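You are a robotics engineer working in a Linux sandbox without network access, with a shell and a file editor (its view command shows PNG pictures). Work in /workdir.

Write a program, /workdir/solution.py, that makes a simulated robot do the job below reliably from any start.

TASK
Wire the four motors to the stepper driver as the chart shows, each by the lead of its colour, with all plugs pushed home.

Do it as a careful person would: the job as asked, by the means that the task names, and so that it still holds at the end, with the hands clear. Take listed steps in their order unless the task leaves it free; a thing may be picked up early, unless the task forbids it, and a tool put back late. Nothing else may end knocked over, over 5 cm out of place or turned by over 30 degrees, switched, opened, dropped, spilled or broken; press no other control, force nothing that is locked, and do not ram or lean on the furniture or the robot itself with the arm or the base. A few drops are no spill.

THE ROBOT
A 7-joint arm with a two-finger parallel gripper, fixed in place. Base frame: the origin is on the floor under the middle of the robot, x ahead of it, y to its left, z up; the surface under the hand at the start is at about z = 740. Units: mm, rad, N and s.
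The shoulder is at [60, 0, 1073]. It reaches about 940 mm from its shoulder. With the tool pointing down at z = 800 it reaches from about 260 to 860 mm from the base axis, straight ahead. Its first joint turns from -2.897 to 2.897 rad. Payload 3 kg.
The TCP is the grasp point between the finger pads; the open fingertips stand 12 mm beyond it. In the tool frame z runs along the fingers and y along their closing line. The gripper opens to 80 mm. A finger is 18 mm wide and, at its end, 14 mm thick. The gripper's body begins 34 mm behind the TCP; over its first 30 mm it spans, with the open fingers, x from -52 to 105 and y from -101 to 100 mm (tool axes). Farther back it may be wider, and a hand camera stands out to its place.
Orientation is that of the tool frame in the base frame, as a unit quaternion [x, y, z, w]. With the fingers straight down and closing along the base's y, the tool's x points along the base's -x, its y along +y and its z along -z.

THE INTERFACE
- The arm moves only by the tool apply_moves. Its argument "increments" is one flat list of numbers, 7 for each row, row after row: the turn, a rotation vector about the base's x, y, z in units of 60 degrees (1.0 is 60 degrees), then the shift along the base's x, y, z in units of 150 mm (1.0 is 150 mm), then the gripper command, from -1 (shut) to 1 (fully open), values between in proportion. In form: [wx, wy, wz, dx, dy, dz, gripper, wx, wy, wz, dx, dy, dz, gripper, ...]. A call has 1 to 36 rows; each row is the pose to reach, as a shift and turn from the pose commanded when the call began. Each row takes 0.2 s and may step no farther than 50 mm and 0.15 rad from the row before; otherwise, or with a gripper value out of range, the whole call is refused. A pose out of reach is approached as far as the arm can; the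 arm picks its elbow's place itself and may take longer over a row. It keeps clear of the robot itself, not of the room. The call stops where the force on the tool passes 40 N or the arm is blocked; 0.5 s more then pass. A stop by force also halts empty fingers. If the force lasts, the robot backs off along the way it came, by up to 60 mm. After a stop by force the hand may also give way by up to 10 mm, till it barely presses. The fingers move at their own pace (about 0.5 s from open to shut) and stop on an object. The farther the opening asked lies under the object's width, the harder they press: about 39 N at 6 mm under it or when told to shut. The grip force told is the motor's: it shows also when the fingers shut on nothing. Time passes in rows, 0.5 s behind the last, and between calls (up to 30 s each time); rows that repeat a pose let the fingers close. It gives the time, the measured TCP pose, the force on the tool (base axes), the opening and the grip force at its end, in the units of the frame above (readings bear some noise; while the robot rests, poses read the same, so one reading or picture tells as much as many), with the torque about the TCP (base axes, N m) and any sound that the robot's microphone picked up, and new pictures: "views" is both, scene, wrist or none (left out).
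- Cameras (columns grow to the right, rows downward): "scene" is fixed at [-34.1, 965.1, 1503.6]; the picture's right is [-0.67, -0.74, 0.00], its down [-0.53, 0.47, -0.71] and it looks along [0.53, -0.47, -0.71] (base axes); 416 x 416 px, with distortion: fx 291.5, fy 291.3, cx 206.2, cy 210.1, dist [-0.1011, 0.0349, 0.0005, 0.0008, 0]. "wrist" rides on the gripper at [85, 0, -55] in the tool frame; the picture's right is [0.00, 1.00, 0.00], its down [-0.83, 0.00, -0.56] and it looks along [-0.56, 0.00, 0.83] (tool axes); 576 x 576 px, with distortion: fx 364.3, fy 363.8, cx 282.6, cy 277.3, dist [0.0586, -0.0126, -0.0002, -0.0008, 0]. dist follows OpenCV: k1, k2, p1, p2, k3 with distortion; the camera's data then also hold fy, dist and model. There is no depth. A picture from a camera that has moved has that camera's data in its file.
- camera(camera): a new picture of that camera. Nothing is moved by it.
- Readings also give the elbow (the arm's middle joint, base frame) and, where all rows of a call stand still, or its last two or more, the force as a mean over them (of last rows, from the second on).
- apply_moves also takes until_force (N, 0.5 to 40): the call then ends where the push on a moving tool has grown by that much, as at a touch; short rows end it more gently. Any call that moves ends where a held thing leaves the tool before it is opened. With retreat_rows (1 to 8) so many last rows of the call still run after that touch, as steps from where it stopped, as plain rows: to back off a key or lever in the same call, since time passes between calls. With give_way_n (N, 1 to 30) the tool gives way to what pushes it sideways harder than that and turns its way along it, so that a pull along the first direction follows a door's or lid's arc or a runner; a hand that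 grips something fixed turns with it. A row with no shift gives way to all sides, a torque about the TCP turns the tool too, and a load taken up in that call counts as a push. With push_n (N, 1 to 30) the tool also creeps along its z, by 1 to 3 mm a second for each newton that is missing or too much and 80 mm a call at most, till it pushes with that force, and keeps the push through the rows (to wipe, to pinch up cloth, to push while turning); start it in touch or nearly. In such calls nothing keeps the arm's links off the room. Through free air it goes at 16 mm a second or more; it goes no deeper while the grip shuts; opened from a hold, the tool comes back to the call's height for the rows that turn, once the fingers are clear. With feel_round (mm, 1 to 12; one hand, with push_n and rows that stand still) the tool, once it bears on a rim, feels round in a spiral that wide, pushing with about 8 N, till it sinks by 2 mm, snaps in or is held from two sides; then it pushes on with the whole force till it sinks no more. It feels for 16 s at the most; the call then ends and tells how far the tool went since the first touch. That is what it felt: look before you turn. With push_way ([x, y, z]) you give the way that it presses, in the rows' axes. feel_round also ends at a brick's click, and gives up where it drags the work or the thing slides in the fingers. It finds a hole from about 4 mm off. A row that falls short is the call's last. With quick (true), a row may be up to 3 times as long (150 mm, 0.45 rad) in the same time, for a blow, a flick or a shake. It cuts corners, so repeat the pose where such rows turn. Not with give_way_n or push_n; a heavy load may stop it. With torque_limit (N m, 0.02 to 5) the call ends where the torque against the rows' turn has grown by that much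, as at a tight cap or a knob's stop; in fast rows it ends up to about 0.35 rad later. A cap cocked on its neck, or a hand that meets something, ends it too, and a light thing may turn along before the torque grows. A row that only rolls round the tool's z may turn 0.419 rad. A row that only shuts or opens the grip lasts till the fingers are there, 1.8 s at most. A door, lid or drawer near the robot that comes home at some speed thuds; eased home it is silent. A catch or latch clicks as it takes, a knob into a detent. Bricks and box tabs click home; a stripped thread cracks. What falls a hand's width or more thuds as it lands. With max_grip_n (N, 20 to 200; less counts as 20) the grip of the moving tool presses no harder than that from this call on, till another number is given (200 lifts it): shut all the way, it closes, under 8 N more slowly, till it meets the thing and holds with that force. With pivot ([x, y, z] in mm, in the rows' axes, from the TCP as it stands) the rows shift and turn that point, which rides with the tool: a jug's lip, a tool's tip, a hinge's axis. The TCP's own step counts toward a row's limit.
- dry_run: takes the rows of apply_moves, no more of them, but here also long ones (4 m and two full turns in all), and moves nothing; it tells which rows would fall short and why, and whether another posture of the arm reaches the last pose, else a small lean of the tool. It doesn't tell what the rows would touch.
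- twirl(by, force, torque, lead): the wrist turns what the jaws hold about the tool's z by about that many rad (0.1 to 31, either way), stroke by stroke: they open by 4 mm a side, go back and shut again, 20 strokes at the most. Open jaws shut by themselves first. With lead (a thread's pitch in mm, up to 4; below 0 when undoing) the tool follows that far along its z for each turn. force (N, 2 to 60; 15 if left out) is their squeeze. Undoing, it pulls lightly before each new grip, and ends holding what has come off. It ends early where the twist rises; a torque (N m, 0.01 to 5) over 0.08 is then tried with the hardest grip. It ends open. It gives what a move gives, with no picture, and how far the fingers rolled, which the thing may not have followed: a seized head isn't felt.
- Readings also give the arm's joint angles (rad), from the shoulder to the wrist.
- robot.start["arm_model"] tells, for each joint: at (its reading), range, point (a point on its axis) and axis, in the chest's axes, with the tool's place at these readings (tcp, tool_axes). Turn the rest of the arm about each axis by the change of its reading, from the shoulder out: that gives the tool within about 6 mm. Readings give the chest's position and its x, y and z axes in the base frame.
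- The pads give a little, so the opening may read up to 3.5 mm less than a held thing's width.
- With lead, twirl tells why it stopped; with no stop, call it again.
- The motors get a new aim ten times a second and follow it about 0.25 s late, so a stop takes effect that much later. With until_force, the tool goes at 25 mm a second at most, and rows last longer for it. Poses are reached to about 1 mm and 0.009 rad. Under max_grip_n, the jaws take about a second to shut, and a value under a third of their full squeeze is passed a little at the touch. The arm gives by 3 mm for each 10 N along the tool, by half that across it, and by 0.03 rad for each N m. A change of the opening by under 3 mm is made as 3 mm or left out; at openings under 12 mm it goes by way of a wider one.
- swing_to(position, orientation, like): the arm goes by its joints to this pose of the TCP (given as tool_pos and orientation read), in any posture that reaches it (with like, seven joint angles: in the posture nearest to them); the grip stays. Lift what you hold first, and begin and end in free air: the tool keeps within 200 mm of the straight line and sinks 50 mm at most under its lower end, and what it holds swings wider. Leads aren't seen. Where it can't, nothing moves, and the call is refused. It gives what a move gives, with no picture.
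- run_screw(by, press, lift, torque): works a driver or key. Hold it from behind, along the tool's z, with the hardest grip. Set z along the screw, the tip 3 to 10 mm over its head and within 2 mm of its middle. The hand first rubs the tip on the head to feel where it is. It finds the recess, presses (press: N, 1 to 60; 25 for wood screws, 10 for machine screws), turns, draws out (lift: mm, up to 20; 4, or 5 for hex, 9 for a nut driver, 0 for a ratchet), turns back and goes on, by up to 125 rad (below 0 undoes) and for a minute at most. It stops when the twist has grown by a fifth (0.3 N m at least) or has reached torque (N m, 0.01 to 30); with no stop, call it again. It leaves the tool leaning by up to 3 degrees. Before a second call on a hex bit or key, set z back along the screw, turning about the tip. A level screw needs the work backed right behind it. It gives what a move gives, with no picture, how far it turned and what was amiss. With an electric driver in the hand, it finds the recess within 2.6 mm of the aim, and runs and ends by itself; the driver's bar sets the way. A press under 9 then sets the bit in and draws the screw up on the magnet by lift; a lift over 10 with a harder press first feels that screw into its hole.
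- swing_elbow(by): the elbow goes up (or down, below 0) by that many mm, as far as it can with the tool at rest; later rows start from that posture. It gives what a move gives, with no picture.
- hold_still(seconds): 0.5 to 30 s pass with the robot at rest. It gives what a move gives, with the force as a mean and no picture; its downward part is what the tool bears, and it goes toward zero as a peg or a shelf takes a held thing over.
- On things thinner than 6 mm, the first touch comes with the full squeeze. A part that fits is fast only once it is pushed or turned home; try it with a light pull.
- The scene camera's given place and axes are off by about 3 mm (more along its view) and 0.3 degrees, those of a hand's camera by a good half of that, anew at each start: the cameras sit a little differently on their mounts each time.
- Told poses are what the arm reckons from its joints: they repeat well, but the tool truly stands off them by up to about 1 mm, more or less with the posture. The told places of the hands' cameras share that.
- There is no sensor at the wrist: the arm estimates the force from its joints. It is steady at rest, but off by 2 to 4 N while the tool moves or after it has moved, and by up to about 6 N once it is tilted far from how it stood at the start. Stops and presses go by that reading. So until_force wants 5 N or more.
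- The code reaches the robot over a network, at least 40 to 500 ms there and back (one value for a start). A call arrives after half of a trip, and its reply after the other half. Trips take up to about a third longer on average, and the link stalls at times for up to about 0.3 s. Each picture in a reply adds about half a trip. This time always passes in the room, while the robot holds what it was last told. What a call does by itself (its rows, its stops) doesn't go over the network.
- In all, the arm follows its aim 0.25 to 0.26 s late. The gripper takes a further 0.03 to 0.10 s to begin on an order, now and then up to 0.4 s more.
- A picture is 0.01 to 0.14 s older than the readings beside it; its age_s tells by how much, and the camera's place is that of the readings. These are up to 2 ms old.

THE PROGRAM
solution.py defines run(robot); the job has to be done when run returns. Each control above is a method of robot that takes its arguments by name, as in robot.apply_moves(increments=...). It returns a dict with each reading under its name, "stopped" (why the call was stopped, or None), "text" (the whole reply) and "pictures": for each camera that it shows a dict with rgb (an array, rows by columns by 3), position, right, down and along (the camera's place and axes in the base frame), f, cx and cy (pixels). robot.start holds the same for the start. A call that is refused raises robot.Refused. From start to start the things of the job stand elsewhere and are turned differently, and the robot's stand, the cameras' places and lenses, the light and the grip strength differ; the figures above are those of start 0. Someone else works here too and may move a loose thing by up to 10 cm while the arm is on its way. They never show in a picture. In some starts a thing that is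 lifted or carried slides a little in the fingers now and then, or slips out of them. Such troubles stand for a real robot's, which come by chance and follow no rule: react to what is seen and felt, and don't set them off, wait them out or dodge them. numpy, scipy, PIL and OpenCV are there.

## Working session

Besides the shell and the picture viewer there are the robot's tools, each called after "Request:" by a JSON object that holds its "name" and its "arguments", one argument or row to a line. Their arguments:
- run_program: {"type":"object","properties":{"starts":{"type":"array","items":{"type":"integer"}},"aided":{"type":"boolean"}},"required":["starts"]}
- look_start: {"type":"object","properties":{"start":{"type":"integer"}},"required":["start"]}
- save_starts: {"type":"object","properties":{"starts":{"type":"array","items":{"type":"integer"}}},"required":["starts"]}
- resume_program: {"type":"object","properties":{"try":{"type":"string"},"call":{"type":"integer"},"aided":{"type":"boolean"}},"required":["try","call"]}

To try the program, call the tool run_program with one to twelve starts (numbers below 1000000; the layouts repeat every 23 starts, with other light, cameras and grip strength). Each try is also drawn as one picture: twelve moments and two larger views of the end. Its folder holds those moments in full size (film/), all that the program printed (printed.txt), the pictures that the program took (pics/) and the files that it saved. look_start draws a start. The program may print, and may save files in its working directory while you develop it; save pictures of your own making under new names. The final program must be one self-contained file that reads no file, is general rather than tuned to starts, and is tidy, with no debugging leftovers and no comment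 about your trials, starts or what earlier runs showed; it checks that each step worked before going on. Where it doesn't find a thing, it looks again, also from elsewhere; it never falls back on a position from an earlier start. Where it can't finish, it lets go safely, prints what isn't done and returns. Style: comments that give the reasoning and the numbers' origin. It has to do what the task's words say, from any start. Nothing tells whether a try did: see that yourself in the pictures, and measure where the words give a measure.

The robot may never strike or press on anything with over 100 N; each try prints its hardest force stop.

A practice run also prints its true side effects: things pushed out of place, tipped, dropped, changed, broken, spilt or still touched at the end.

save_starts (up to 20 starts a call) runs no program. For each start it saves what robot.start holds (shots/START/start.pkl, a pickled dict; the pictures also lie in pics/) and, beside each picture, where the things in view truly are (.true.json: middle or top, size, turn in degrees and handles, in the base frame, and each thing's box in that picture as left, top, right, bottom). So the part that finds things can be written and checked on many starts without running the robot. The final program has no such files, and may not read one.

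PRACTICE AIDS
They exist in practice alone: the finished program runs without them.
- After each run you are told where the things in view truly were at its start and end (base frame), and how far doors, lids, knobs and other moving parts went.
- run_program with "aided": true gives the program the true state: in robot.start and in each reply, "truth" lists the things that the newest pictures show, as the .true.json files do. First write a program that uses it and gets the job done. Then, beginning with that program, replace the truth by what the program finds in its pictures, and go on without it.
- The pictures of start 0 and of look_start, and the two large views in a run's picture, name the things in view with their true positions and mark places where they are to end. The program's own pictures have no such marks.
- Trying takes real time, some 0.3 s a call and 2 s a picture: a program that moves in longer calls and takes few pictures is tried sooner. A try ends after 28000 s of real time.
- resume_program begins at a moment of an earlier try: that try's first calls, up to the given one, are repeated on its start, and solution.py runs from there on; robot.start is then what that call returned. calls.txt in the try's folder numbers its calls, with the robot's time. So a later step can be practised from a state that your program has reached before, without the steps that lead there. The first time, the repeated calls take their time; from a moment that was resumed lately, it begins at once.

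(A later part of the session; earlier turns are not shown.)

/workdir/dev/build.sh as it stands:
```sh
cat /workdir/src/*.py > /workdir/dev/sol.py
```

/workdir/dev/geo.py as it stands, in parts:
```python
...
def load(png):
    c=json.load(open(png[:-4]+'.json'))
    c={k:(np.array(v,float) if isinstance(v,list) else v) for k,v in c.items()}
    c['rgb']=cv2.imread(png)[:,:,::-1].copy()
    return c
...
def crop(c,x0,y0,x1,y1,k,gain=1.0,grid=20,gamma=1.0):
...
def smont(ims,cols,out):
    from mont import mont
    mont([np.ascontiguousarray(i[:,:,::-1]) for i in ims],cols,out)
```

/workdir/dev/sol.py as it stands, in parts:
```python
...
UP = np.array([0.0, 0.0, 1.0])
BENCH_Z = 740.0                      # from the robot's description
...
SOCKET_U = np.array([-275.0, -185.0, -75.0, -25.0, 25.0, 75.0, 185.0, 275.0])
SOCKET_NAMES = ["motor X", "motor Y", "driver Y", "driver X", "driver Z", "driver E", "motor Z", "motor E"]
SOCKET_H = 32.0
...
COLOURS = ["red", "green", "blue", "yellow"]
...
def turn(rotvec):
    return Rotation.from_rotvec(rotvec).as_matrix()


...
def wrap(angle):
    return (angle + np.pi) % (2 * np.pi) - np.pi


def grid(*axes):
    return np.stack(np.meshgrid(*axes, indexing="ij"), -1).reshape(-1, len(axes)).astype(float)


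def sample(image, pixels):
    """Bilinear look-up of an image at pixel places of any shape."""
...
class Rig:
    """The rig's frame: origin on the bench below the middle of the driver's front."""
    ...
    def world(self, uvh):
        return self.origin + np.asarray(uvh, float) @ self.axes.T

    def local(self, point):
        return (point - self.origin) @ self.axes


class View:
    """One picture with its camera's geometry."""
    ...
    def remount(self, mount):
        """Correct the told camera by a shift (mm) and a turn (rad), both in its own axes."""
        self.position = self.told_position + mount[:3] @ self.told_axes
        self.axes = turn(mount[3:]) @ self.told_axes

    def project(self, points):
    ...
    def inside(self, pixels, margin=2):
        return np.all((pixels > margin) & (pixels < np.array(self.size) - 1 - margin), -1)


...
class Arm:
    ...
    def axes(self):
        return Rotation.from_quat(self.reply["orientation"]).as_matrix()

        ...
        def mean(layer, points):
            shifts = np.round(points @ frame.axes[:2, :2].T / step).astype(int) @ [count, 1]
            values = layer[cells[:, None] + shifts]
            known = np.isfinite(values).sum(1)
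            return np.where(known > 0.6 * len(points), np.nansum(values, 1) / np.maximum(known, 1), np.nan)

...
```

View /workdir/dev/a.png

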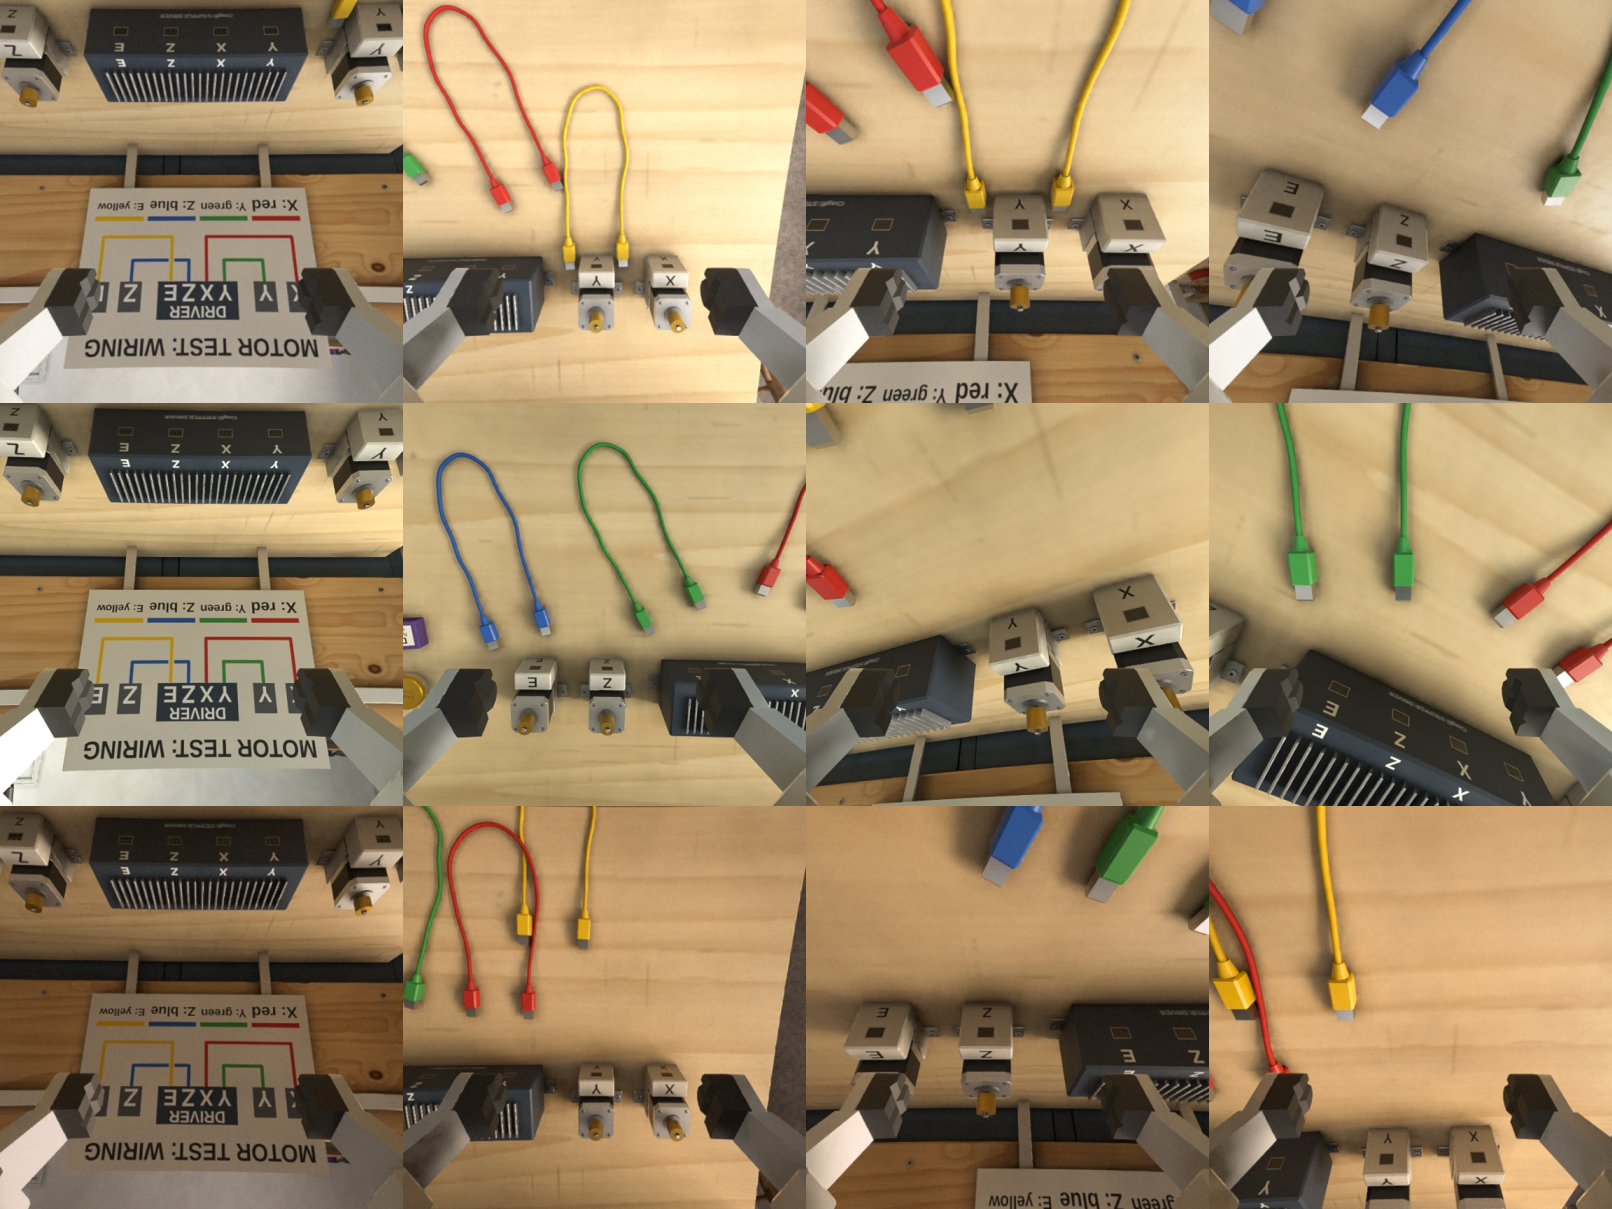

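```bash
cd /workdir; cat >> src/b_view.py <<'E'
    def on_plane(self, pixels, point, normal):
        """Where the rays through these pixels meet a plane."""
        matrix = np.array([[self.focal[0], 0, self.centre[0]], [0, self.focal[1], self.centre[1]], [0, 0, 1]])
        flat = cv2.undistortPoints(np.asarray(pixels, float).reshape(-1, 1, 2), matrix, self.dist).reshape(-1, 2)
        rays = np.c_[flat, np.ones(len(flat))] @ self.axes
        return self.position + rays * ((point - self.position) @ normal / (rays @ normal))[:, None]

E
cat > src/e_sock.py <<'E'

# Stroke ends (u, h) of the printed letters, from the letter's middle. They are 10 mm high and stand
# 20 mm above the driver's sockets and 20 mm below the motors'.
LETTERS = {"X": [(-3.6, -5, 3.6, 5), (-3.6, 5, 3.6, -5)],
           "Y": [(-3.6, 5, 0, -0.6), (3.6, 5, 0, -0.6), (0, -0.6, 0, -5)],
           "Z": [(-3.3, 4.2, 3.0, 4.2), (2.7, 3.8, -2.8, -3.8), (-3.2, -4.2, 3.3, -4.2)],
           "E": [(-2.8, -4.2, -2.8, 4.2), (-2.8, 4.2, 3.5, 4.2), (-2.8, 0, 3.2, 0), (-2.8, -4.2, 3.8, -4.2)]}
FACE_STEP = 0.4                      # mm per pixel of the straightened front


def socket_template(index, letter=True):
    """How a socket looks on the straightened front: (us, hs, grey), with us, hs counted from its middle."""
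    kind, name = SOCKET_NAMES[index].split()
    side = 1 if kind == "driver" else -1
    us = np.arange(-25, 26) * FACE_STEP
    hs = side * np.arange(-18, 68 if letter else 19) * FACE_STEP
    u, h = np.meshgrid(us, hs)

    def inked(distance):
        return np.clip(0.5 - distance / FACE_STEP, 0, 1)

    hole = inked(np.maximum(np.abs(u) - 6.45, np.abs(h) - 4.45))
    rim = inked(np.maximum(np.abs(u) - 7.2, np.abs(h) - 5.2)) - hole
    point = np.stack([u, h - 20 * side], -1)
    distance = np.full(u.shape, np.inf)
    for stroke in LETTERS[name]:
        a, b = np.array(stroke[:2], float), np.array(stroke[2:], float)
        along = np.clip((point - a) @ (b - a) / ((b - a) @ (b - a)), 0, 1)
        distance = np.minimum(distance, np.linalg.norm(point - a - along[..., None] * (b - a), axis=-1))
    text = inked(np.maximum(distance - 0.9, np.abs(point[..., 1]) - 5))
    grey = 0.15 * hole + 0.7 * rim + text if kind == "driver" else -0.8 * hole - 0.1 * rim - text
    return us, hs, cv2.GaussianBlur(grey.astype(np.float32), (0, 0), 1.0)


def socket_map(view, rig, index, reach, letter=True):
    """Match of one socket at each shift (du, dh) up to reach mm on the front plane: (dus, dhs, scores)."""
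    us, hs, template = socket_template(index, letter)
    pad = int(reach / FACE_STEP)
    du, dh = us[1] - us[0], hs[1] - hs[0]
    u, h = np.meshgrid(us[0] + du * np.arange(-pad, len(us) + pad), hs[0] + dh * np.arange(-pad, len(hs) + pad))
    pixels = view.project(rig.world(np.stack([SOCKET_U[index] + u, 0 * u, SOCKET_H + h], -1)))
    patch = cv2.GaussianBlur(sample(view.rgb, pixels).mean(-1), (0, 0), 0.8)
    scores = cv2.matchTemplate(patch, template, cv2.TM_CCOEFF_NORMED)
    outside = cv2.matchTemplate((~view.inside(pixels)).astype(np.float32), np.ones_like(template), cv2.TM_CCORR)
    shifts = np.arange(-pad, pad + 1)
    return du * shifts, dh * shifts, np.where(outside < 0.5, scores, 0).astype(np.float32)


def sight_socket(view, rig, index, reach, letter=True):
    """The point of the front plane at which a socket's middle is seen, or None."""
    dus, dhs, scores = socket_map(view, rig, index, reach, letter)
    row, column = np.unravel_index(np.argmax(scores), scores.shape)
    if scores[row, column] < 0.68 or min(row, column) == 0 or max(row, column) == len(dus) - 1:
        return None

    def peak(values, k, line):
        a, b, c = line[k - 1:k + 2]
        return values[k] + (values[1] - values[0]) * 0.5 * (a - c) / min(a - 2 * b + c, -1e-6)

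    return rig.world([SOCKET_U[index] + peak(dus, column, scores[row]), 0,
                      SOCKET_H + peak(dhs, row, scores[:, column])])


def vote_rig(views, rig):
    """Shift and turn the coarse rig till most sockets are seen where it puts them."""
    trials = grid(np.arange(-45, 46, 1.5), np.arange(-36, 37, 2.0), np.radians(np.arange(-5, 5.1, 0.4)))
    votes = np.zeros(len(trials))
    for view in views:
        eye = rig.local(view.position)
        for index, u in enumerate(SOCKET_U):
            if not view.inside(view.project(rig.world([u, 0, SOCKET_H])), -30):
                continue
            dus, dhs, scores = socket_map(view, rig, index, 70)
            true = np.c_[trials[:, 0] + u * np.cos(trials[:, 2]), trials[:, 1] + u * np.sin(trials[:, 2]),
                         np.full(len(trials), SOCKET_H)]
            seen = eye + (true - eye) * (eye[1] / (eye[1] - true[:, 1]))[:, None]
            cells = np.c_[(seen[:, 0] - u - dus[0]) / (dus[1] - dus[0]),
                          (seen[:, 2] - SOCKET_H - dhs[0]) / (dhs[1] - dhs[0])]
            votes += sample(cv2.dilate(np.maximum(scores, 0) ** 3, np.ones((7, 7))), cells)
    du, dv, dyaw = trials[np.argmax(votes)]
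    return Rig(rig.world([du, dv, 0]), rig.yaw + dyaw)


def calibrate(views, rig):
    """Fit the rig's pose and the hand camera's mounting error to the sockets seen from several sides.

    Returns (rig, mount), or None where too few sockets agree.
    """
    rig, mount = vote_rig(views, rig), np.zeros(6)
    for reach in (7, 4):
        sights = []
        for view in views:
            for index in range(8):
                point = sight_socket(view, rig, index, reach)
                if point is not None:
                    sights.append((view, index, view.project(point)))
        if len(sights) < 8 or len({index for _, index, _ in sights}) < 6:
            return None

        def misses(x):
            trial = Rig(x[:3], x[3])
            for view in views:
                view.remount(x[4:])
            seen = [view.project(trial.world([SOCKET_U[index], 0, SOCKET_H])) - pixel for view, index, pixel in sights]
            # Spreads: 0.7 px for a sight; the mount is told to be off by about 2 mm and 0.2 degrees.
            return np.r_[np.ravel(seen) / 0.7, (x[2] - BENCH_Z) / 0.6, x[4:7] / 1.5, x[7:] / 0.003]

        fit = least_squares(misses, np.r_[rig.origin, rig.yaw, mount], loss="soft_l1",
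                            x_scale=np.r_[1, 1, 1, 0.003, 1, 1, 1, 0.003, 0.003, 0.003])
        errors = 0.7 * np.abs(misses(fit.x)[:2 * len(sights)])
        rig, mount = Rig(fit.x[:3], fit.x[3]), fit.x[4:]
    DEBUG["cal"] = sights, 0.7 * misses(fit.x)[:2 * len(sights)].reshape(-1, 2)
    return (rig, mount) if np.median(errors) < 1.5 else None

DEBUG = {}
E
sh dev/build.sh; cat > dev/t_cal.py <<'E'
import sys,time; sys.path.insert(0,'dev')
from sol import *; from data import *; import geo
res={}; off={k:[] for k in range(8)}; mean={k:[] for k in range(8)}; rs={k:[] for k in range(8)}
for i in S:
    d=D(i); vs=[View(d[n]) for n in ('sockL2','sockL','sockR','sockR2')]; t=time.time()
    out=calibrate(vs,Rig(*d['rig']))
    if out is None: print(i,'fail'); continue
    rig,m=out; res[i]=(rig.origin,rig.yaw,m); s,e=DEBUG['cal']
    print(i,rig.origin.round(1),np.degrees(rig.yaw).round(2),m[:3].round(1),np.degrees(m[3:]).round(2),len(s),'rms',e.std(0).round(2),np.abs(e).max().round(1),round(time.time()-t,1))
    for v,k,_ in s:
        a=sight_socket(v,rig,k,3); b=sight_socket(v,rig,k,3,False)
        if a is not None: rs[k].append(rig.local(a)[[0,2]]-[SOCKET_U[k],32])
        if a is not None and b is not None:
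            off[k].append(rig.local(a)[[0,2]]-rig.local(b)[[0,2]])
            u,h=np.meshgrid(np.arange(-12,12.01,.1),np.arange(28,-28.01,-.1))
            p=sample(v.rgb,v.project(b+u[...,None]*rig.u+h[...,None]*UP)).mean(-1); mean[k].append(p/p.mean())
for k in range(8): print(SOCKET_NAMES[k],len(off[k]),'with letter - without',np.mean(off[k],0).round(2),np.std(off[k],0).round(2),'resid',len(rs[k]),np.mean(rs[k],0).round(2),np.std(rs[k],0).round(2))
pickle.dump(res,open('dev/cal.pkl','wb'))
ims=[]
for k in range(8):
    m=np.mean(mean[k],0); m=(m-m.min())/(m.max()-m.min())*255
    us,hs,T=socket_template(k); u,h=np.meshgrid(np.arange(-12,12.01,.1),np.arange(28,-28.01,-.1))
    T=sample(T,np.stack([(u-us[0])/(us[1]-us[0]),(h-hs[0])/(hs[1]-hs[0])],-1)); T=(T-T.min())/(T.max()-T.min())*255
    ims.append(np.stack([T,m,m],-1).astype(np.uint8)[(slice(0,350) if 2<=k<6 else slice(210,560))])
geo.smont(ims,8,'dev/a.png')
E
python3 dev/t_cal.py
```

```text
1 [569.  526.3 740. ] 45.03 [ 1.  -0.1 -0.1] [ 0.09 -0.18 -0.12] 11 rms [0.26 0.15] 0.5 1.8
3 [602.7 421.6 740. ] 45.16 [ 1.  -0.6 -2.2] [-0.04  0.03 -0.01] 11 rms [0.21 0.18] 0.5 1.9
4 [532.8 420.7 740.2] 45.01 [ 0.4 -1.2  1.2] [-0.02  0.01  0.01] 10 rms [0.21 0.12] 0.4 2.0
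7 [569.4 526.6 740.1] 45.07 [1.2 0.2 2.6] [ 0.14 -0.21  0.08] 11 rms [0.48 0.2 ] 0.7 2.0
8 [531.4 491.6 739.8] 45.02 [-0.9 -0.1 -2.3] [ 0.05 -0.05  0.03] 11 rms [0.53 0.27] 1.6 2.0
10 [427.7 526.  740. ] 45.05 [ 0.9 -0.4  0.1] [-0.   -0.16  0.12] 11 rms [0.26 0.19] 0.6 2.1
11 [463.3 489.9 740.2] 44.99 [ 1.7 -1.3  1.9] [ 0.01 -0.05  0.15] 10 rms [0.25 0.36] 0.6 2.2
12 [498.  597.2 740. ] 45.04 [-0.1 -1.9 -2.2] [-0.06  0.07  0.28] 11 rms [0.2  0.14] 0.4 2.3
14 [497.4 525.8 740.2] 44.93 [-1.2 -0.9  1.6] [ 0.01  0.01 -0.04] 11 rms [0.35 0.18] 0.8 2.2
17 [638.8 456.1 739.9] 45.0 [ 2.  -0.3 -1.8] [ 0.02 -0.04 -0.18] 11 rms [0.29 0.26] 0.6 2.2
18 [496.9 527.6 740. ] 45.04 [ 0.4 -2.1 -0.9] [ 0.04  0.03 -0.05] 12 rms [0.44 0.3 ] 0.7 2.2
20 [533.5 562.4 740. ] 45.04 [1.8 0.8 0.4] [ 0.03 -0.05 -0.16] 10 rms [0.17 0.2 ] 0.4 2.2
motor X 24 with letter - without [-0.07  0.11] [0.03 0.02] resid 24 [0.03 0.05] [0.12 0.13]
motor Y 24 with letter - without [-0.06  0.03] [0.03 0.03] resid 24 [ 0.04 -0.06] [0.12 0.13]
driver Y 8 with letter - without [-0.12  0.02] [0.03 0.02] resid 12 [ 0.03 -0.02] [0.2  0.14]
driver X 7 with letter - without [0.14 0.04] [0.44 0.15] resid 7 [0.28 0.07] [0.36 0.16]
driver Z 1 with letter - without [-0.06  0.08] [0. 0.] resid 3 [ 0.1  -0.29] [0.32 0.17]
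driver E 8 with letter - without [-0.25  0.07] [0.01 0.03] resid 12 [-0.25 -0.03] [0.11 0.1 ]
motor Z 24 with letter - without [-0.06  0.06] [0.03 0.04] resid 24 [0.05 0.  ] [0.15 0.13]
motor E 24 with letter - without [-0.14  0.05] [0.03 0.03] resid 24 [-0.03  0.02] [0.15 0.13]
```

View /workdir/dev/a.png

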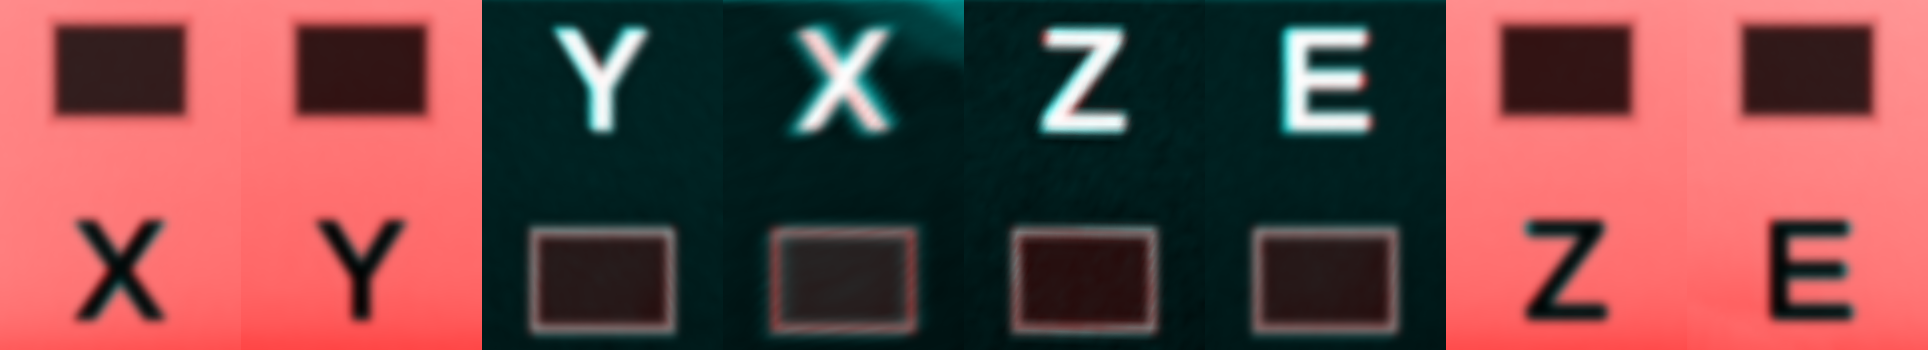

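```bash
cd /workdir; sed -i 's/"E": \[.*/"E": [(-3.05, -4.2, -3.05, 4.2), (-3, 4.2, 3.1, 4.2), (-3, 0, 2.8, 0), (-3, -4.2, 3.4, -4.2)]}/' src/e_sock.py; sh dev/build.sh; cat > dev/t_col.py <<'E'
import sys,time; sys.path.insert(0,'dev')
from sol import *; from data import *; import geo
cal=pickle.load(open('dev/cal.pkl','rb'))
ims=[]
for i in S:
    d=D(i); o,y,m=cal[i]; rig=Rig(o,y)
    v=View(d['over'],m); px=sample(v.rgb,v.project(rig.world(grid(np.arange(-300,300,10),np.arange(-280,-40,10),[0]))))
    w=np.median(np.log(px+8),0); print(i,np.exp(w).round(),(w-w[1]).round(2), end=' | ')
    H=np.zeros((300,300)); C=np.zeros((300,300,3))
    for n in d:
        if n[0]=='p' or n[:4]=='surv':
            v=View(d[n],m); im=cv2.GaussianBlur(v.rgb,(0,0),0.7)[:340].reshape(-1,3); L=np.log(im+8)-w
            a=np.clip(((L[:,0]-L[:,1])*75+150).astype(int),0,299); b=np.clip((150-(L[:,2]-L[:,1])*75).astype(int),0,299)
            np.add.at(H,(b,a),1); np.add.at(C,(b,a),im)
    im=(C/np.maximum(H,1)[...,None]*np.clip(np.log(H+1)/3.5,0,1)[...,None]+ (1-np.clip(np.log(H+1)/3.5,0,1))[...,None]*255).astype(np.uint8)
    im[::37,:]=im[::37,:]//10*8; im[:,::37]=im[:,::37]//10*8; im[148,:]=0; im[:,148]=0
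    ims.append(cv2.resize(im[30:280,40:290],None,fx=1.4,fy=1.4))
geo.smont(ims,4,'dev/a.png')
E
python3 dev/t_col.py
```

```text
1 [220. 194. 154.] [ 0.12  0.   -0.23] | 3 [206. 169. 126.] [ 0.2  0.  -0.3] | 4 [226. 197. 152.] [ 0.14  0.   -0.26] | 7 [209. 184. 136.] [ 0.13  0.   -0.3 ] | 8 [222. 199. 157.] [ 0.11  0.   -0.24] | 10 [223. 191. 146.] [ 0.16  0.   -0.27] | 11 [245. 212. 158.] [ 0.14  0.   -0.3 ] | 12 [202. 161. 114.] [ 0.23  0.   -0.35] | 14 [218. 188. 149.] [ 0.15  0.   -0.23] | 17 [213. 188. 139.] [ 0.13  0.   -0.3 ] | 18 [223. 191. 148.] [ 0.15  0.   -0.26] | 20 [197. 166. 126.] [ 0.17  0.   -0.27] | 
```

View /workdir/dev/a.png

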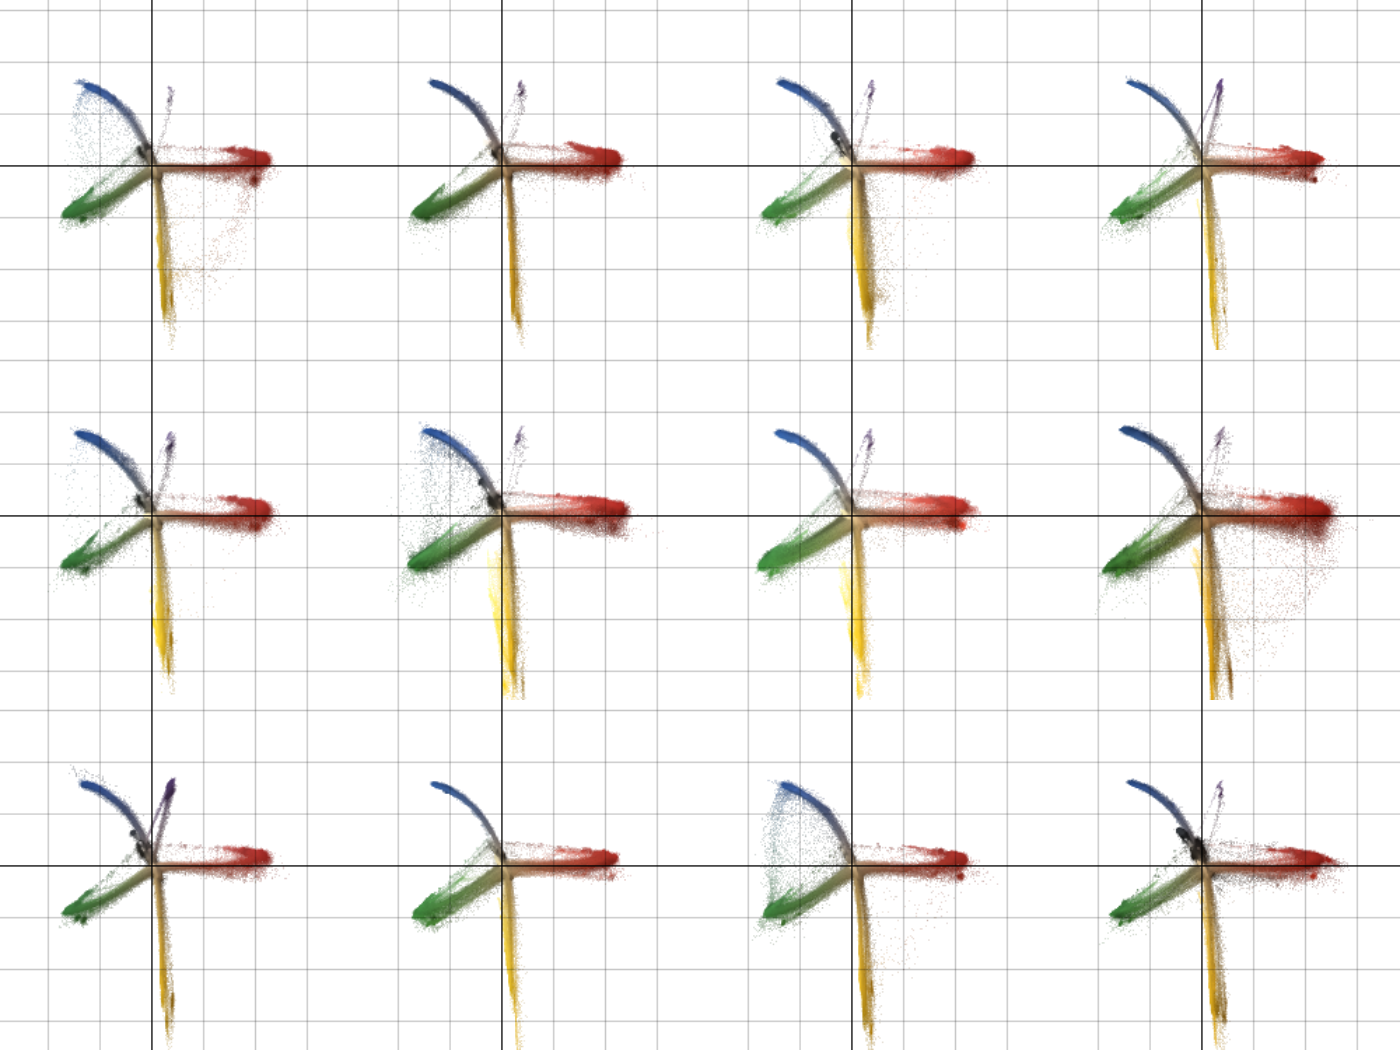

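```bash
cd /workdir; python3 -c "
import sys; sys.path.insert(0,'dev')
from geo import *
L=lambda n: load(f'runs/005_start0/pics/{n:03d}_wrist.png')
import glob; print([f[-13:-10] for f in sorted(glob.glob('runs/005_start0/pics/*wrist.png'))])
smont([crop(L(n),226,345,346,500,4,1.3) for n in (6,8,10,44)],4,'dev/a.png')
"
```

```text
['000', '004', '006', '007', '008', '009', '010', '011', '021', '022', '023', '027', '028', '030', '031', '032', '033', '034', '044', '045', '046']
```

View /workdir/dev/a.png

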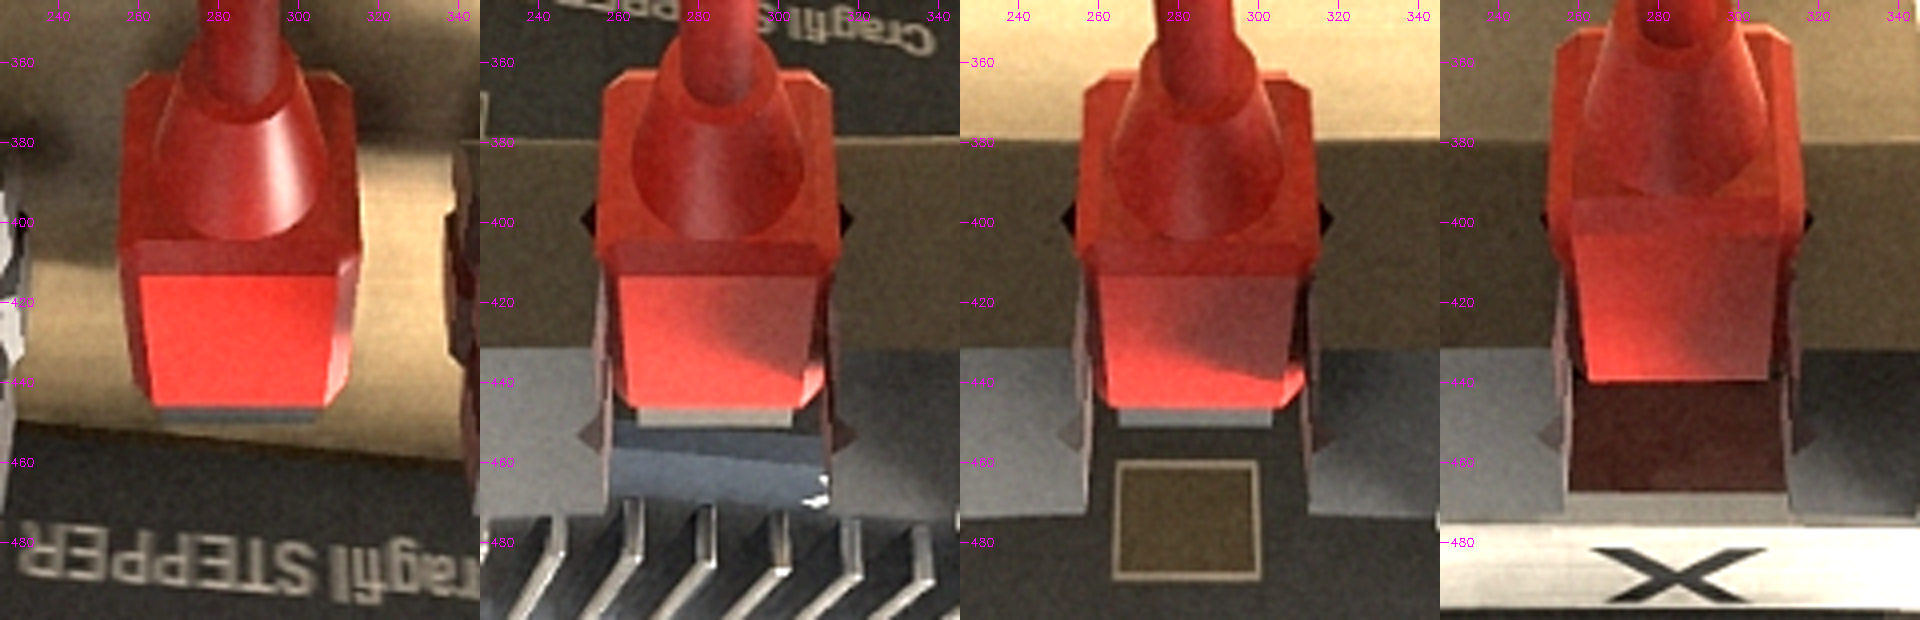

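```bash
cd /workdir; cat > src/f_plug.py <<'E'

# Each lead's colour against the wood, as a direction (degrees) in the plane of log(R/G), log(B/G), with the
# distances at which it begins to count and counts fully. Ratios to the wood cancel exposure and colour cast.
HUES = [(2, 0.25, 0.6), (209, 0.22, 0.55), (130, 0.42, 0.75), (275, 0.32, 0.68)]


def wood_tint(view, rig):
    pixels = view.project(rig.world(grid(np.arange(-300, 300, 10), np.arange(-260, -40, 10), [0])))
    return np.median(np.log(sample(view.rgb, pixels[view.inside(pixels)]) + 8), 0)


def chroma(rgb, wood):
    log = np.log(cv2.GaussianBlur(rgb, (0, 0), 0.6) + 8) - wood
    return (log[..., 0] - log[..., 1]) + 1j * (log[..., 2] - log[..., 1])


def colour_shares(tint, gain=1.0):
    """For each pixel, how surely (0 to 1) it has each of the four colours."""
    shares = []
    for angle, low, high in HUES:
        off = np.abs(np.angle(tint * np.exp(-1j * np.radians(angle)), deg=True))
        shares.append(np.clip((gain * np.abs(tint) - low) / (high - low), 0, 1) * np.clip((40 - off) / 14, 0, 1))
    return np.stack(shares, -1).astype(np.float32)


class HandView(View):
    """A picture of the hand camera, with the leads' colours marked and the fingers left out."""

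    def __init__(self, picture, mount, wood, opening):
        super().__init__(picture, mount)
        self.shares = colour_shares(chroma(self.rgb, wood))
        self.gap = opening / 2 / 103             # the pads' ends are about 103 mm deep in the view

    def sees(self, pixels):
        slope = (pixels - self.centre) / self.focal
        return self.inside(pixels) & ((slope[..., 1] < 0.26) | (np.abs(slope[..., 0]) < self.gap - 0.015))


def read_chart(view, rig, wood):
    """The colour of the wire at each of the eight sockets, from left to right, or None.

    The chart draws motors and driver in their true order, with a U-shaped wire below each pair of sockets.
    So a picture row through the wires' upper ends crosses eight thin strokes, two of each colour.
    """
    tint = chroma(view.rgb, wood)
    paper = [np.roll(tint, shift, 1) for shift in (-7, 7)]
    plain = (np.abs(paper[0] - paper[1]) < 0.2) & (np.abs(paper[0] - (-0.08 + 0.15j)) < 0.3)
    strokes = colour_shares(tint - 0.5 * (paper[0] + paper[1]) + (-0.08 + 0.15j), 1.3) * plain[..., None]
    votes = {}
    for row in range(view.size[1]):
        middle = view.on_plane([[view.centre[0], row]], rig.world([0, 200, 0]), rig.v)
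        if not 80 < rig.local(middle)[0, 2] < 450:       # it stands about 200 mm behind the sockets
            continue
        found = []
        for colour in range(4):
            edges = np.flatnonzero(np.diff(np.r_[0, strokes[row, :, colour] > 0.5, 0]))
            found += [((a + b) / 2, colour) for a, b in edges.reshape(-1, 2)]
        order = tuple(colour for _, colour in sorted(found, reverse=True))    # the camera is upside down
        if sorted(order) == [0, 0, 1, 1, 2, 2, 3, 3]:
            votes[order] = votes.get(order, 0) + 1
    for order in sorted(votes, key=votes.get, reverse=True):
        pairs = [[SOCKET_NAMES[k].split()[0] for k in range(8) if order[k] == colour] for colour in range(4)]
        if votes[order] >= 4 and all(sorted(pair) == ["driver", "motor"] for pair in pairs):
            return order
    return None


def ring(x, radius):
    angles = np.linspace(0, 2 * np.pi, 16, endpoint=False)
    return np.c_[np.full(16, x), radius * np.cos(angles), radius * np.sin(angles)]


# A plug in its own frame (x toward the nose, y across its wide side): a bevelled body of 24 x 15 x 14 mm,
# a metal nose of 13 x 12 x 8 mm before it, a cone of 10 mm behind it, and then the cable, 4.4 mm thick.
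SIGNS = grid([-1, 1], [-1, 1], [-1, 1])
BODY = np.concatenate([SIGNS * ([12, 7.5, 7] - 1.4 * (1 - np.eye(3)[k])) for k in range(3)])
NOSE = SIGNS * [6.5, 6, 4] + [18.5, 0, 0]
CONE = np.concatenate([ring(-12, 5.6), ring(-22, 3.5)])
CABLE = np.concatenate([ring(-21, 3), ring(-34, 4)])
BODY_FRONT, NOSE_TIP = 12.0, 25.0


class Plug:
    """A plug's colour and pose: the middle of its body, and its axes as columns."""

    def __init__(self, colour, position, axes, score=0.0):
        self.colour, self.position, self.axes, self.score = colour, np.array(position, float), axes, score

    @property
    def yaw(self):
        return np.arctan2(self.axes[1, 0], self.axes[0, 0])

    @property
    def rise(self):
        return np.degrees(np.arcsin(self.axes[2, 0]))

    @property
    def roll(self):
        return np.degrees(np.arctan2(self.axes[2, 1], self.axes[2, 2]))

    def world(self, points):
        return self.position + np.asarray(points, float) @ self.axes.T

    def moved(self, change):
        """Shifted and turned by six numbers in its own axes."""
        return Plug(self.colour, self.world(change[:3]), self.axes @ turn(change[3:]), self.score)


def spot_plugs(view, rig, colour, height=7.0):
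    """Rough poses of all that looks like a plug of this colour lying in front of the rig, best first.

    A plug is a blob much wider than a cable, with the cone at one end and nothing coloured beside it.
    """
    us, vs = np.arange(-480, 640, 1.0), np.arange(-380, 50, 1.0)
    pixels = view.project(rig.world(grid(us, vs, [height]))).reshape(len(us), len(vs), 2)
    shares = sample(view.shares, pixels) * view.sees(pixels)[..., None]
    own = shares[..., colour].copy()
    covered = np.maximum(own, 0.6 * shares.max(-1))          # another lead may lie across it
    blob = cv2.blur(covered, (11, 11)) * (cv2.blur(own, (15, 15)) > 0.4)
    blob[:, vs > 25] = 0
    body = grid(np.arange(-10, 11, 2.5), np.arange(-6, 7, 2))
    tail = np.concatenate([grid(np.arange(-20, -13, 2), [-2, 0, 2]), grid(np.arange(-32, -22, 2), [0])])
    flanks = np.concatenate([grid(np.arange(-10, 11, 4), [-13, 13]), grid(np.arange(-32, -21, 3), [-8, 8])])
    nose = grid([17, 20, 23], [-4, -2, 0, 2, 4])
    yaws = np.radians(np.arange(0, 360, 6))
    spins = np.stack([np.c_[np.cos(yaws), np.sin(yaws)], np.c_[-np.sin(yaws), np.cos(yaws)]], 1)
    found = []
    for _ in range(10):
        cell = np.array(np.unravel_index(np.argmax(blob), blob.shape))
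        if blob[tuple(cell)] < 0.72:
            break
        cells = cell + grid(np.arange(-10, 11, 2), np.arange(-10, 11, 2))

        def mean(layer, points):
            return sample(layer, (cells[:, None, None] + points @ spins)[..., ::-1]).mean(-1)

        score = 0.6 * mean(covered, body) + 0.4 * mean(covered, tail) - 0.5 * mean(own, flanks) - 0.4 * mean(own, nose)
        k, j = np.unravel_index(np.argmax(score), score.shape)
        for centre in (cell, cells[k]):
            cv2.circle(blob, (int(centre[1]), int(centre[0])), 11, 0, -1)
        position = rig.world([us[0] + cells[k, 0], vs[0] + cells[k, 1], height])
        found.append(Plug(colour, position, turn(UP * (rig.yaw - np.pi / 2 + yaws[j])), score[k, j]))
    return distinct([plug for plug in found if plug.score > 0.55], 15)


def distinct(plugs, apart):
    """The best plugs, without the doubles that lie nearer than apart."""
    kept = []
    for plug in sorted(plugs, key=lambda plug: -plug.score):
        if all(np.linalg.norm(plug.position - other.position) > apart for other in kept):
            kept.append(plug)
    return kept


def outline(view, plug):
    """Points (in the plug's frame) on the outline of its coloured parts, with their outward picture normals."""
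    parts = [BODY, CONE, CABLE]
    if (view.position - plug.position) @ plug.axes[:, 0] > BODY_FRONT:
        parts.append(NOSE)                                   # seen from the front, it hides some of the body
    flat = [view.project(plug.world(part)).astype(np.float32) for part in parts]
    hulls = [cv2.convexHull(pixels, returnPoints=False).ravel() for pixels in flat]
    points, normals = [], []
    for k in (0, 1):
        for a, b in zip(hulls[k], np.roll(hulls[k], -1)):
            edge = flat[k][b] - flat[k][a]
            length = np.linalg.norm(edge)
            count = int(min(length / 2.5 + 0.5, 40))
            for share in (np.arange(count) + 0.5) / max(count, 1):
                pixel = tuple(map(float, flat[k][a] + share * edge))
                if all(cv2.pointPolygonTest(flat[j][hulls[j]], pixel, True) < -1.5 for j in range(len(parts)) if j != k):
                    points.append(parts[k][a] + share * (parts[k][b] - parts[k][a]))
                    normals.append([edge[1] / length, -edge[0] / length])
    return np.reshape(points, (-1, 3)), np.reshape(normals, (-1, 2))


def find_edges(view, colour, pixels, normals, reach):
    """How far out along each normal the colour ends (px; nan where it doesn't within reach)."""
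    steps = np.arange(-reach - 3, reach + 3.1, 0.5)
    line = pixels[:, None] + steps[:, None] * normals[:, None]
    share, rgb = sample(view.shares, line)[..., colour], sample(view.rgb, line)
    drop = sum(np.roll(share, k, 1) - np.roll(share, -k, 1) for k in (2, 3, 4, 5)) / 4
    k = 6 + np.argmax((drop * (1 - 0.35 * np.abs(steps) / reach))[:, 6:-6], 1)
    rows = np.arange(len(pixels))
    # The colour share is not linear in the blur, so the exact place is taken halfway in the plain values.
    window = rgb[rows[:, None], k[:, None] + np.arange(-5, 6)]
    contrast = window[:, 0] - window[:, -1]
    inner = np.einsum("ijk,ik->ij", window - window[:, -1:], contrast) / ((contrast ** 2).sum(1)[:, None] + 1)
    place = steps[k] + 0.5 * (np.clip(inner, 0, 1).sum(1) - 5.5)
    return np.where((drop[rows, k] > 0.35) & view.inside(line[rows, k]), place, np.nan)


def fit_plug(views, guess, spreads, reaches=(12, 8, 5, 3, 2)):
    """Fit a plug's outline to the pictures. spreads (3 mm, 3 degrees) tell how far it may be off the guess.

    The result's score is the share of the outline that lies on an edge, in the worst of the views.
    """
    spreads = np.r_[spreads[:3], np.radians(spreads[3:])]
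    change = np.zeros(6)
    for reach in reaches:
        plug, edges = guess.moved(change), []
        for view in views:
            points, normals = outline(view, plug)
            if len(points) < 10:
                return Plug(guess.colour, guess.position, guess.axes)
            pixels = view.project(plug.world(points))
            out = find_edges(view, plug.colour, pixels, normals, reach)
            edges.append((view, points, normals, pixels + out[:, None] * normals))

        def misses(x):
            trial = guess.moved(x)
            return [((view.project(trial.world(points)) - target) * normals).sum(1)
                    for view, points, normals, target in edges]

        scale = max(0.5, reach / 5)
        for _ in range(3):                                   # Gauss-Newton steps that discount stray edges
            miss = np.concatenate(misses(change))
            known = np.isfinite(miss)
            slope = np.stack([np.concatenate(misses(change + 1e-3 * spreads * row)) - miss for row in np.eye(6)], 1)
            slope, miss = slope[known] / 1e-3, miss[known]
            weight = 1 / (1 + (miss / scale) ** 2) / (2 * scale) ** 2
            change -= spreads * np.linalg.solve(slope.T * weight @ slope + np.eye(6),
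                                                slope.T * weight @ miss + change / spreads)
    plug = guess.moved(change)
    plug.score = min(np.mean(np.abs(miss) < 1.2) for miss in misses(change))
    return plug

E
sh dev/build.sh; cat > dev/t_plug.py <<'E'
import sys,time; sys.path.insert(0,'dev')
from sol import *; from data import *; import geo
cal=pickle.load(open('dev/cal.pkl','rb'))
def draw(v,p,k=3,half=45):
    c=v.project(p.position); x0,y0=np.clip((c-half).astype(int),0,576-2*half)
    im=geo.crop(v.rgb.astype(np.uint8),x0,y0,x0+2*half,y0+2*half,k,grid=0)
    for q in v.project(p.world(outline(v,p)[0])): cv2.circle(im,tuple(((q-[x0,y0]+.5)*k).astype(int).tolist()),1,(255,255,255),-1)
    return im
if __name__=='__main__':
  ims=[];E=[]
  for i in S:
    d=D(i); o,y,m=cal[i]; rig=Rig(o,y); wood=wood_tint(View(d['over'],m),rig); t0=time.time()
    H=lambda n: HandView(d[n],m,wood,80)
    print(i,read_chart(H('chart'),rig,wood),end=' ')
    T=[t for n in ('surveyR','surveyL') for t in d[n]['truth'] if t['name']=='lead plug']
    T=list({tuple(t['centre']):t for t in T}.values()); T.sort(key=lambda t:-rig.local(np.array(t['centre']))[0])
    vs=[H('surveyL'),H('surveyR')]
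    P=[p for c in range(4) for p in distinct([q for v in vs for q in spot_plugs(v,rig,c)],20)]
    out=[]
    for p in P:
        t=min(T,key=lambda t:np.linalg.norm(t['centre']-p.position))
        out.append('%s%.2f/%d/%d'%(COLOURS[p.colour][0],p.score,np.linalg.norm(t['centre']-p.world([2,0,0])),np.degrees(wrap(p.yaw-np.radians(t['yaw']+90)))))
    print(len(P),' '.join(out),round(time.time()-t0,1))
    for k in (0,3,4,len(T)-1):
        t=T[k]; p=min(P,key=lambda p:np.linalg.norm(t['centre']-p.position)); vs=[H(f'p{k}a'),H(f'p{k}b')]
        q=fit_plug(vs,p,[8,8,6,12,8,15])
        e=np.r_[(t['centre']-q.position)@q.axes,np.degrees(wrap(q.yaw-np.radians(t['yaw']+90))),q.rise,q.roll,q.score]; E.append(e)
        if q.score<0.8 or abs(q.roll)>5 or abs(q.rise)>2.5: print('   ',k,e.round(2),t['tilt'],t['foot_top_z']); ims+=[draw(v,q) for v in vs]
  print(np.mean(E,0).round(2),np.std(E,0).round(2))
  geo.smont(ims[:18],6,'dev/a.png')
E
python3 dev/t_plug.py
```

```text
1 (0, 1, 1, 0, 2, 3, 2, 3) 8 r1.00/2/0 r1.00/1/0 g1.00/1/4 g0.99/0/3 b0.99/0/1 b0.99/2/0 y0.98/3/0 y0.98/3/0 3.4
    4 [ 2.56  0.66 -0.46 -1.3  -5.72 -3.4   0.95] 90 [740.0, 754.0]
3 (0, 1, 1, 0, 2, 3, 2, 3) 8 r1.00/2/0 r1.00/2/0 g1.00/2/4 g1.00/2/0 b1.00/1/0 b0.99/1/0 y1.00/2/-1 y0.99/3/4 3.8
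    0 [ 2.01 -1.44  0.85 -0.31  2.51 -2.36  1.  ] 90 [740.0, 754.0]
    3 [ 2.57 -1.99  0.43  0.18  3.06  0.95  0.95] 90 [740.0, 754.0]
    4 [ 2.97 -1.45  0.44  0.66  3.2   2.03  0.97] 90 [740.0, 754.0]
4 (0, 1, 1, 0, 2, 3, 2, 3) 8 r1.00/2/1 r1.00/2/1 g1.00/1/0 g1.00/1/0 b0.99/1/-3 b0.98/1/-3 y0.99/0/-2 y0.97/2/3 2.9
    3 [ 3.23 -0.49 -0.27 -0.58 -3.1  -0.44  0.97] 90 [740.0, 754.0]
    4 [ 3.73 -0.58 -0.43 -0.5  -3.45 -2.62  0.96] 90 [740.0, 754.0]
7 (0, 1, 1, 0, 2, 3, 2, 3) 8 r1.00/0/0 r1.00/1/0 g1.00/1/1 g1.00/0/1 b0.99/2/-3 b0.98/0/2 y0.98/1/2 y0.97/1/2 3.2
8 (0, 1, 1, 0, 2, 3, 2, 3) 8 r1.00/2/1 r1.00/1/-2 g1.00/3/-2 g1.00/5/3 b1.00/1/-2 b0.98/3/-2 y1.00/4/1 y0.99/4/0 3.4
    0 [ 4.1  -1.43 -0.46 -0.52 -2.9  -1.37  0.92] 90 [740.0, 754.0]
    3 [ 3.68 -2.81 -0.65 -0.4  -2.7  -1.35  0.97] 90 [740.0, 754.0]
10 (0, 1, 1, 0, 2, 3, 2, 3) 8 r1.00/1/0 r0.99/2/0 g1.00/1/-1 g0.99/1/3 b1.00/0/-1 b0.99/2/-1 y0.98/1/0 y0.97/2/0 3.2
11 (0, 1, 1, 0, 2, 3, 2, 3) 8 r1.00/1/0 r0.99/1/-1 g1.00/2/-1 g1.00/0/0 b0.99/1/-1 b0.99/2/-1 y0.98/1/0 y0.98/1/1 3.1
12 (0, 1, 1, 0, 2, 3, 2, 3) 8 r1.00/0/3 r1.00/1/-2 g1.00/0/0 g1.00/1/0 b0.99/0/0 b0.97/2/0 y1.00/2/-2 y0.99/3/3 3.1
14 (0, 1, 1, 0, 2, 3, 2, 3) 8 r1.00/4/-1 r1.00/3/-1 g1.00/1/0 g1.00/1/0 b1.00/3/-2 b0.99/2/-2 y1.00/0/2 y0.99/1/2 3.1
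17 (0, 1, 1, 0, 2, 3, 2, 3) 8 r1.00/1/-4 r1.00/2/1 g1.00/0/-2 g0.99/1/-2 b0.99/1/-3 b0.97/1/-3 y0.94/0/0 y0.92/1/0 3.2
18 (0, 1, 1, 0, 2, 3, 2, 3) 8 r1.00/0/-2 r0.99/0/3 g1.00/0/0 g1.00/2/1 b0.98/1/-3 b0.98/0/-1 y0.99/2/3 y0.99/0/0 3.1
20 (0, 1, 1, 0, 2, 3, 2, 3) 8 r1.00/0/-2 r1.00/3/2 g1.00/1/0 g0.99/1/-1 b0.99/0/2 b0.98/0/2 y0.99/2/-2 y0.98/1/3 3.2
    4 [ 2.39  0.02 -0.04  0.45  3.6  -1.34  1.  ] 90 [740.0, 754.0]
[ 2.84 -0.25  0.3  -0.08 -0.14 -1.34  0.98] [0.59 0.95 0.62 0.46 1.91 1.14 0.03]
```

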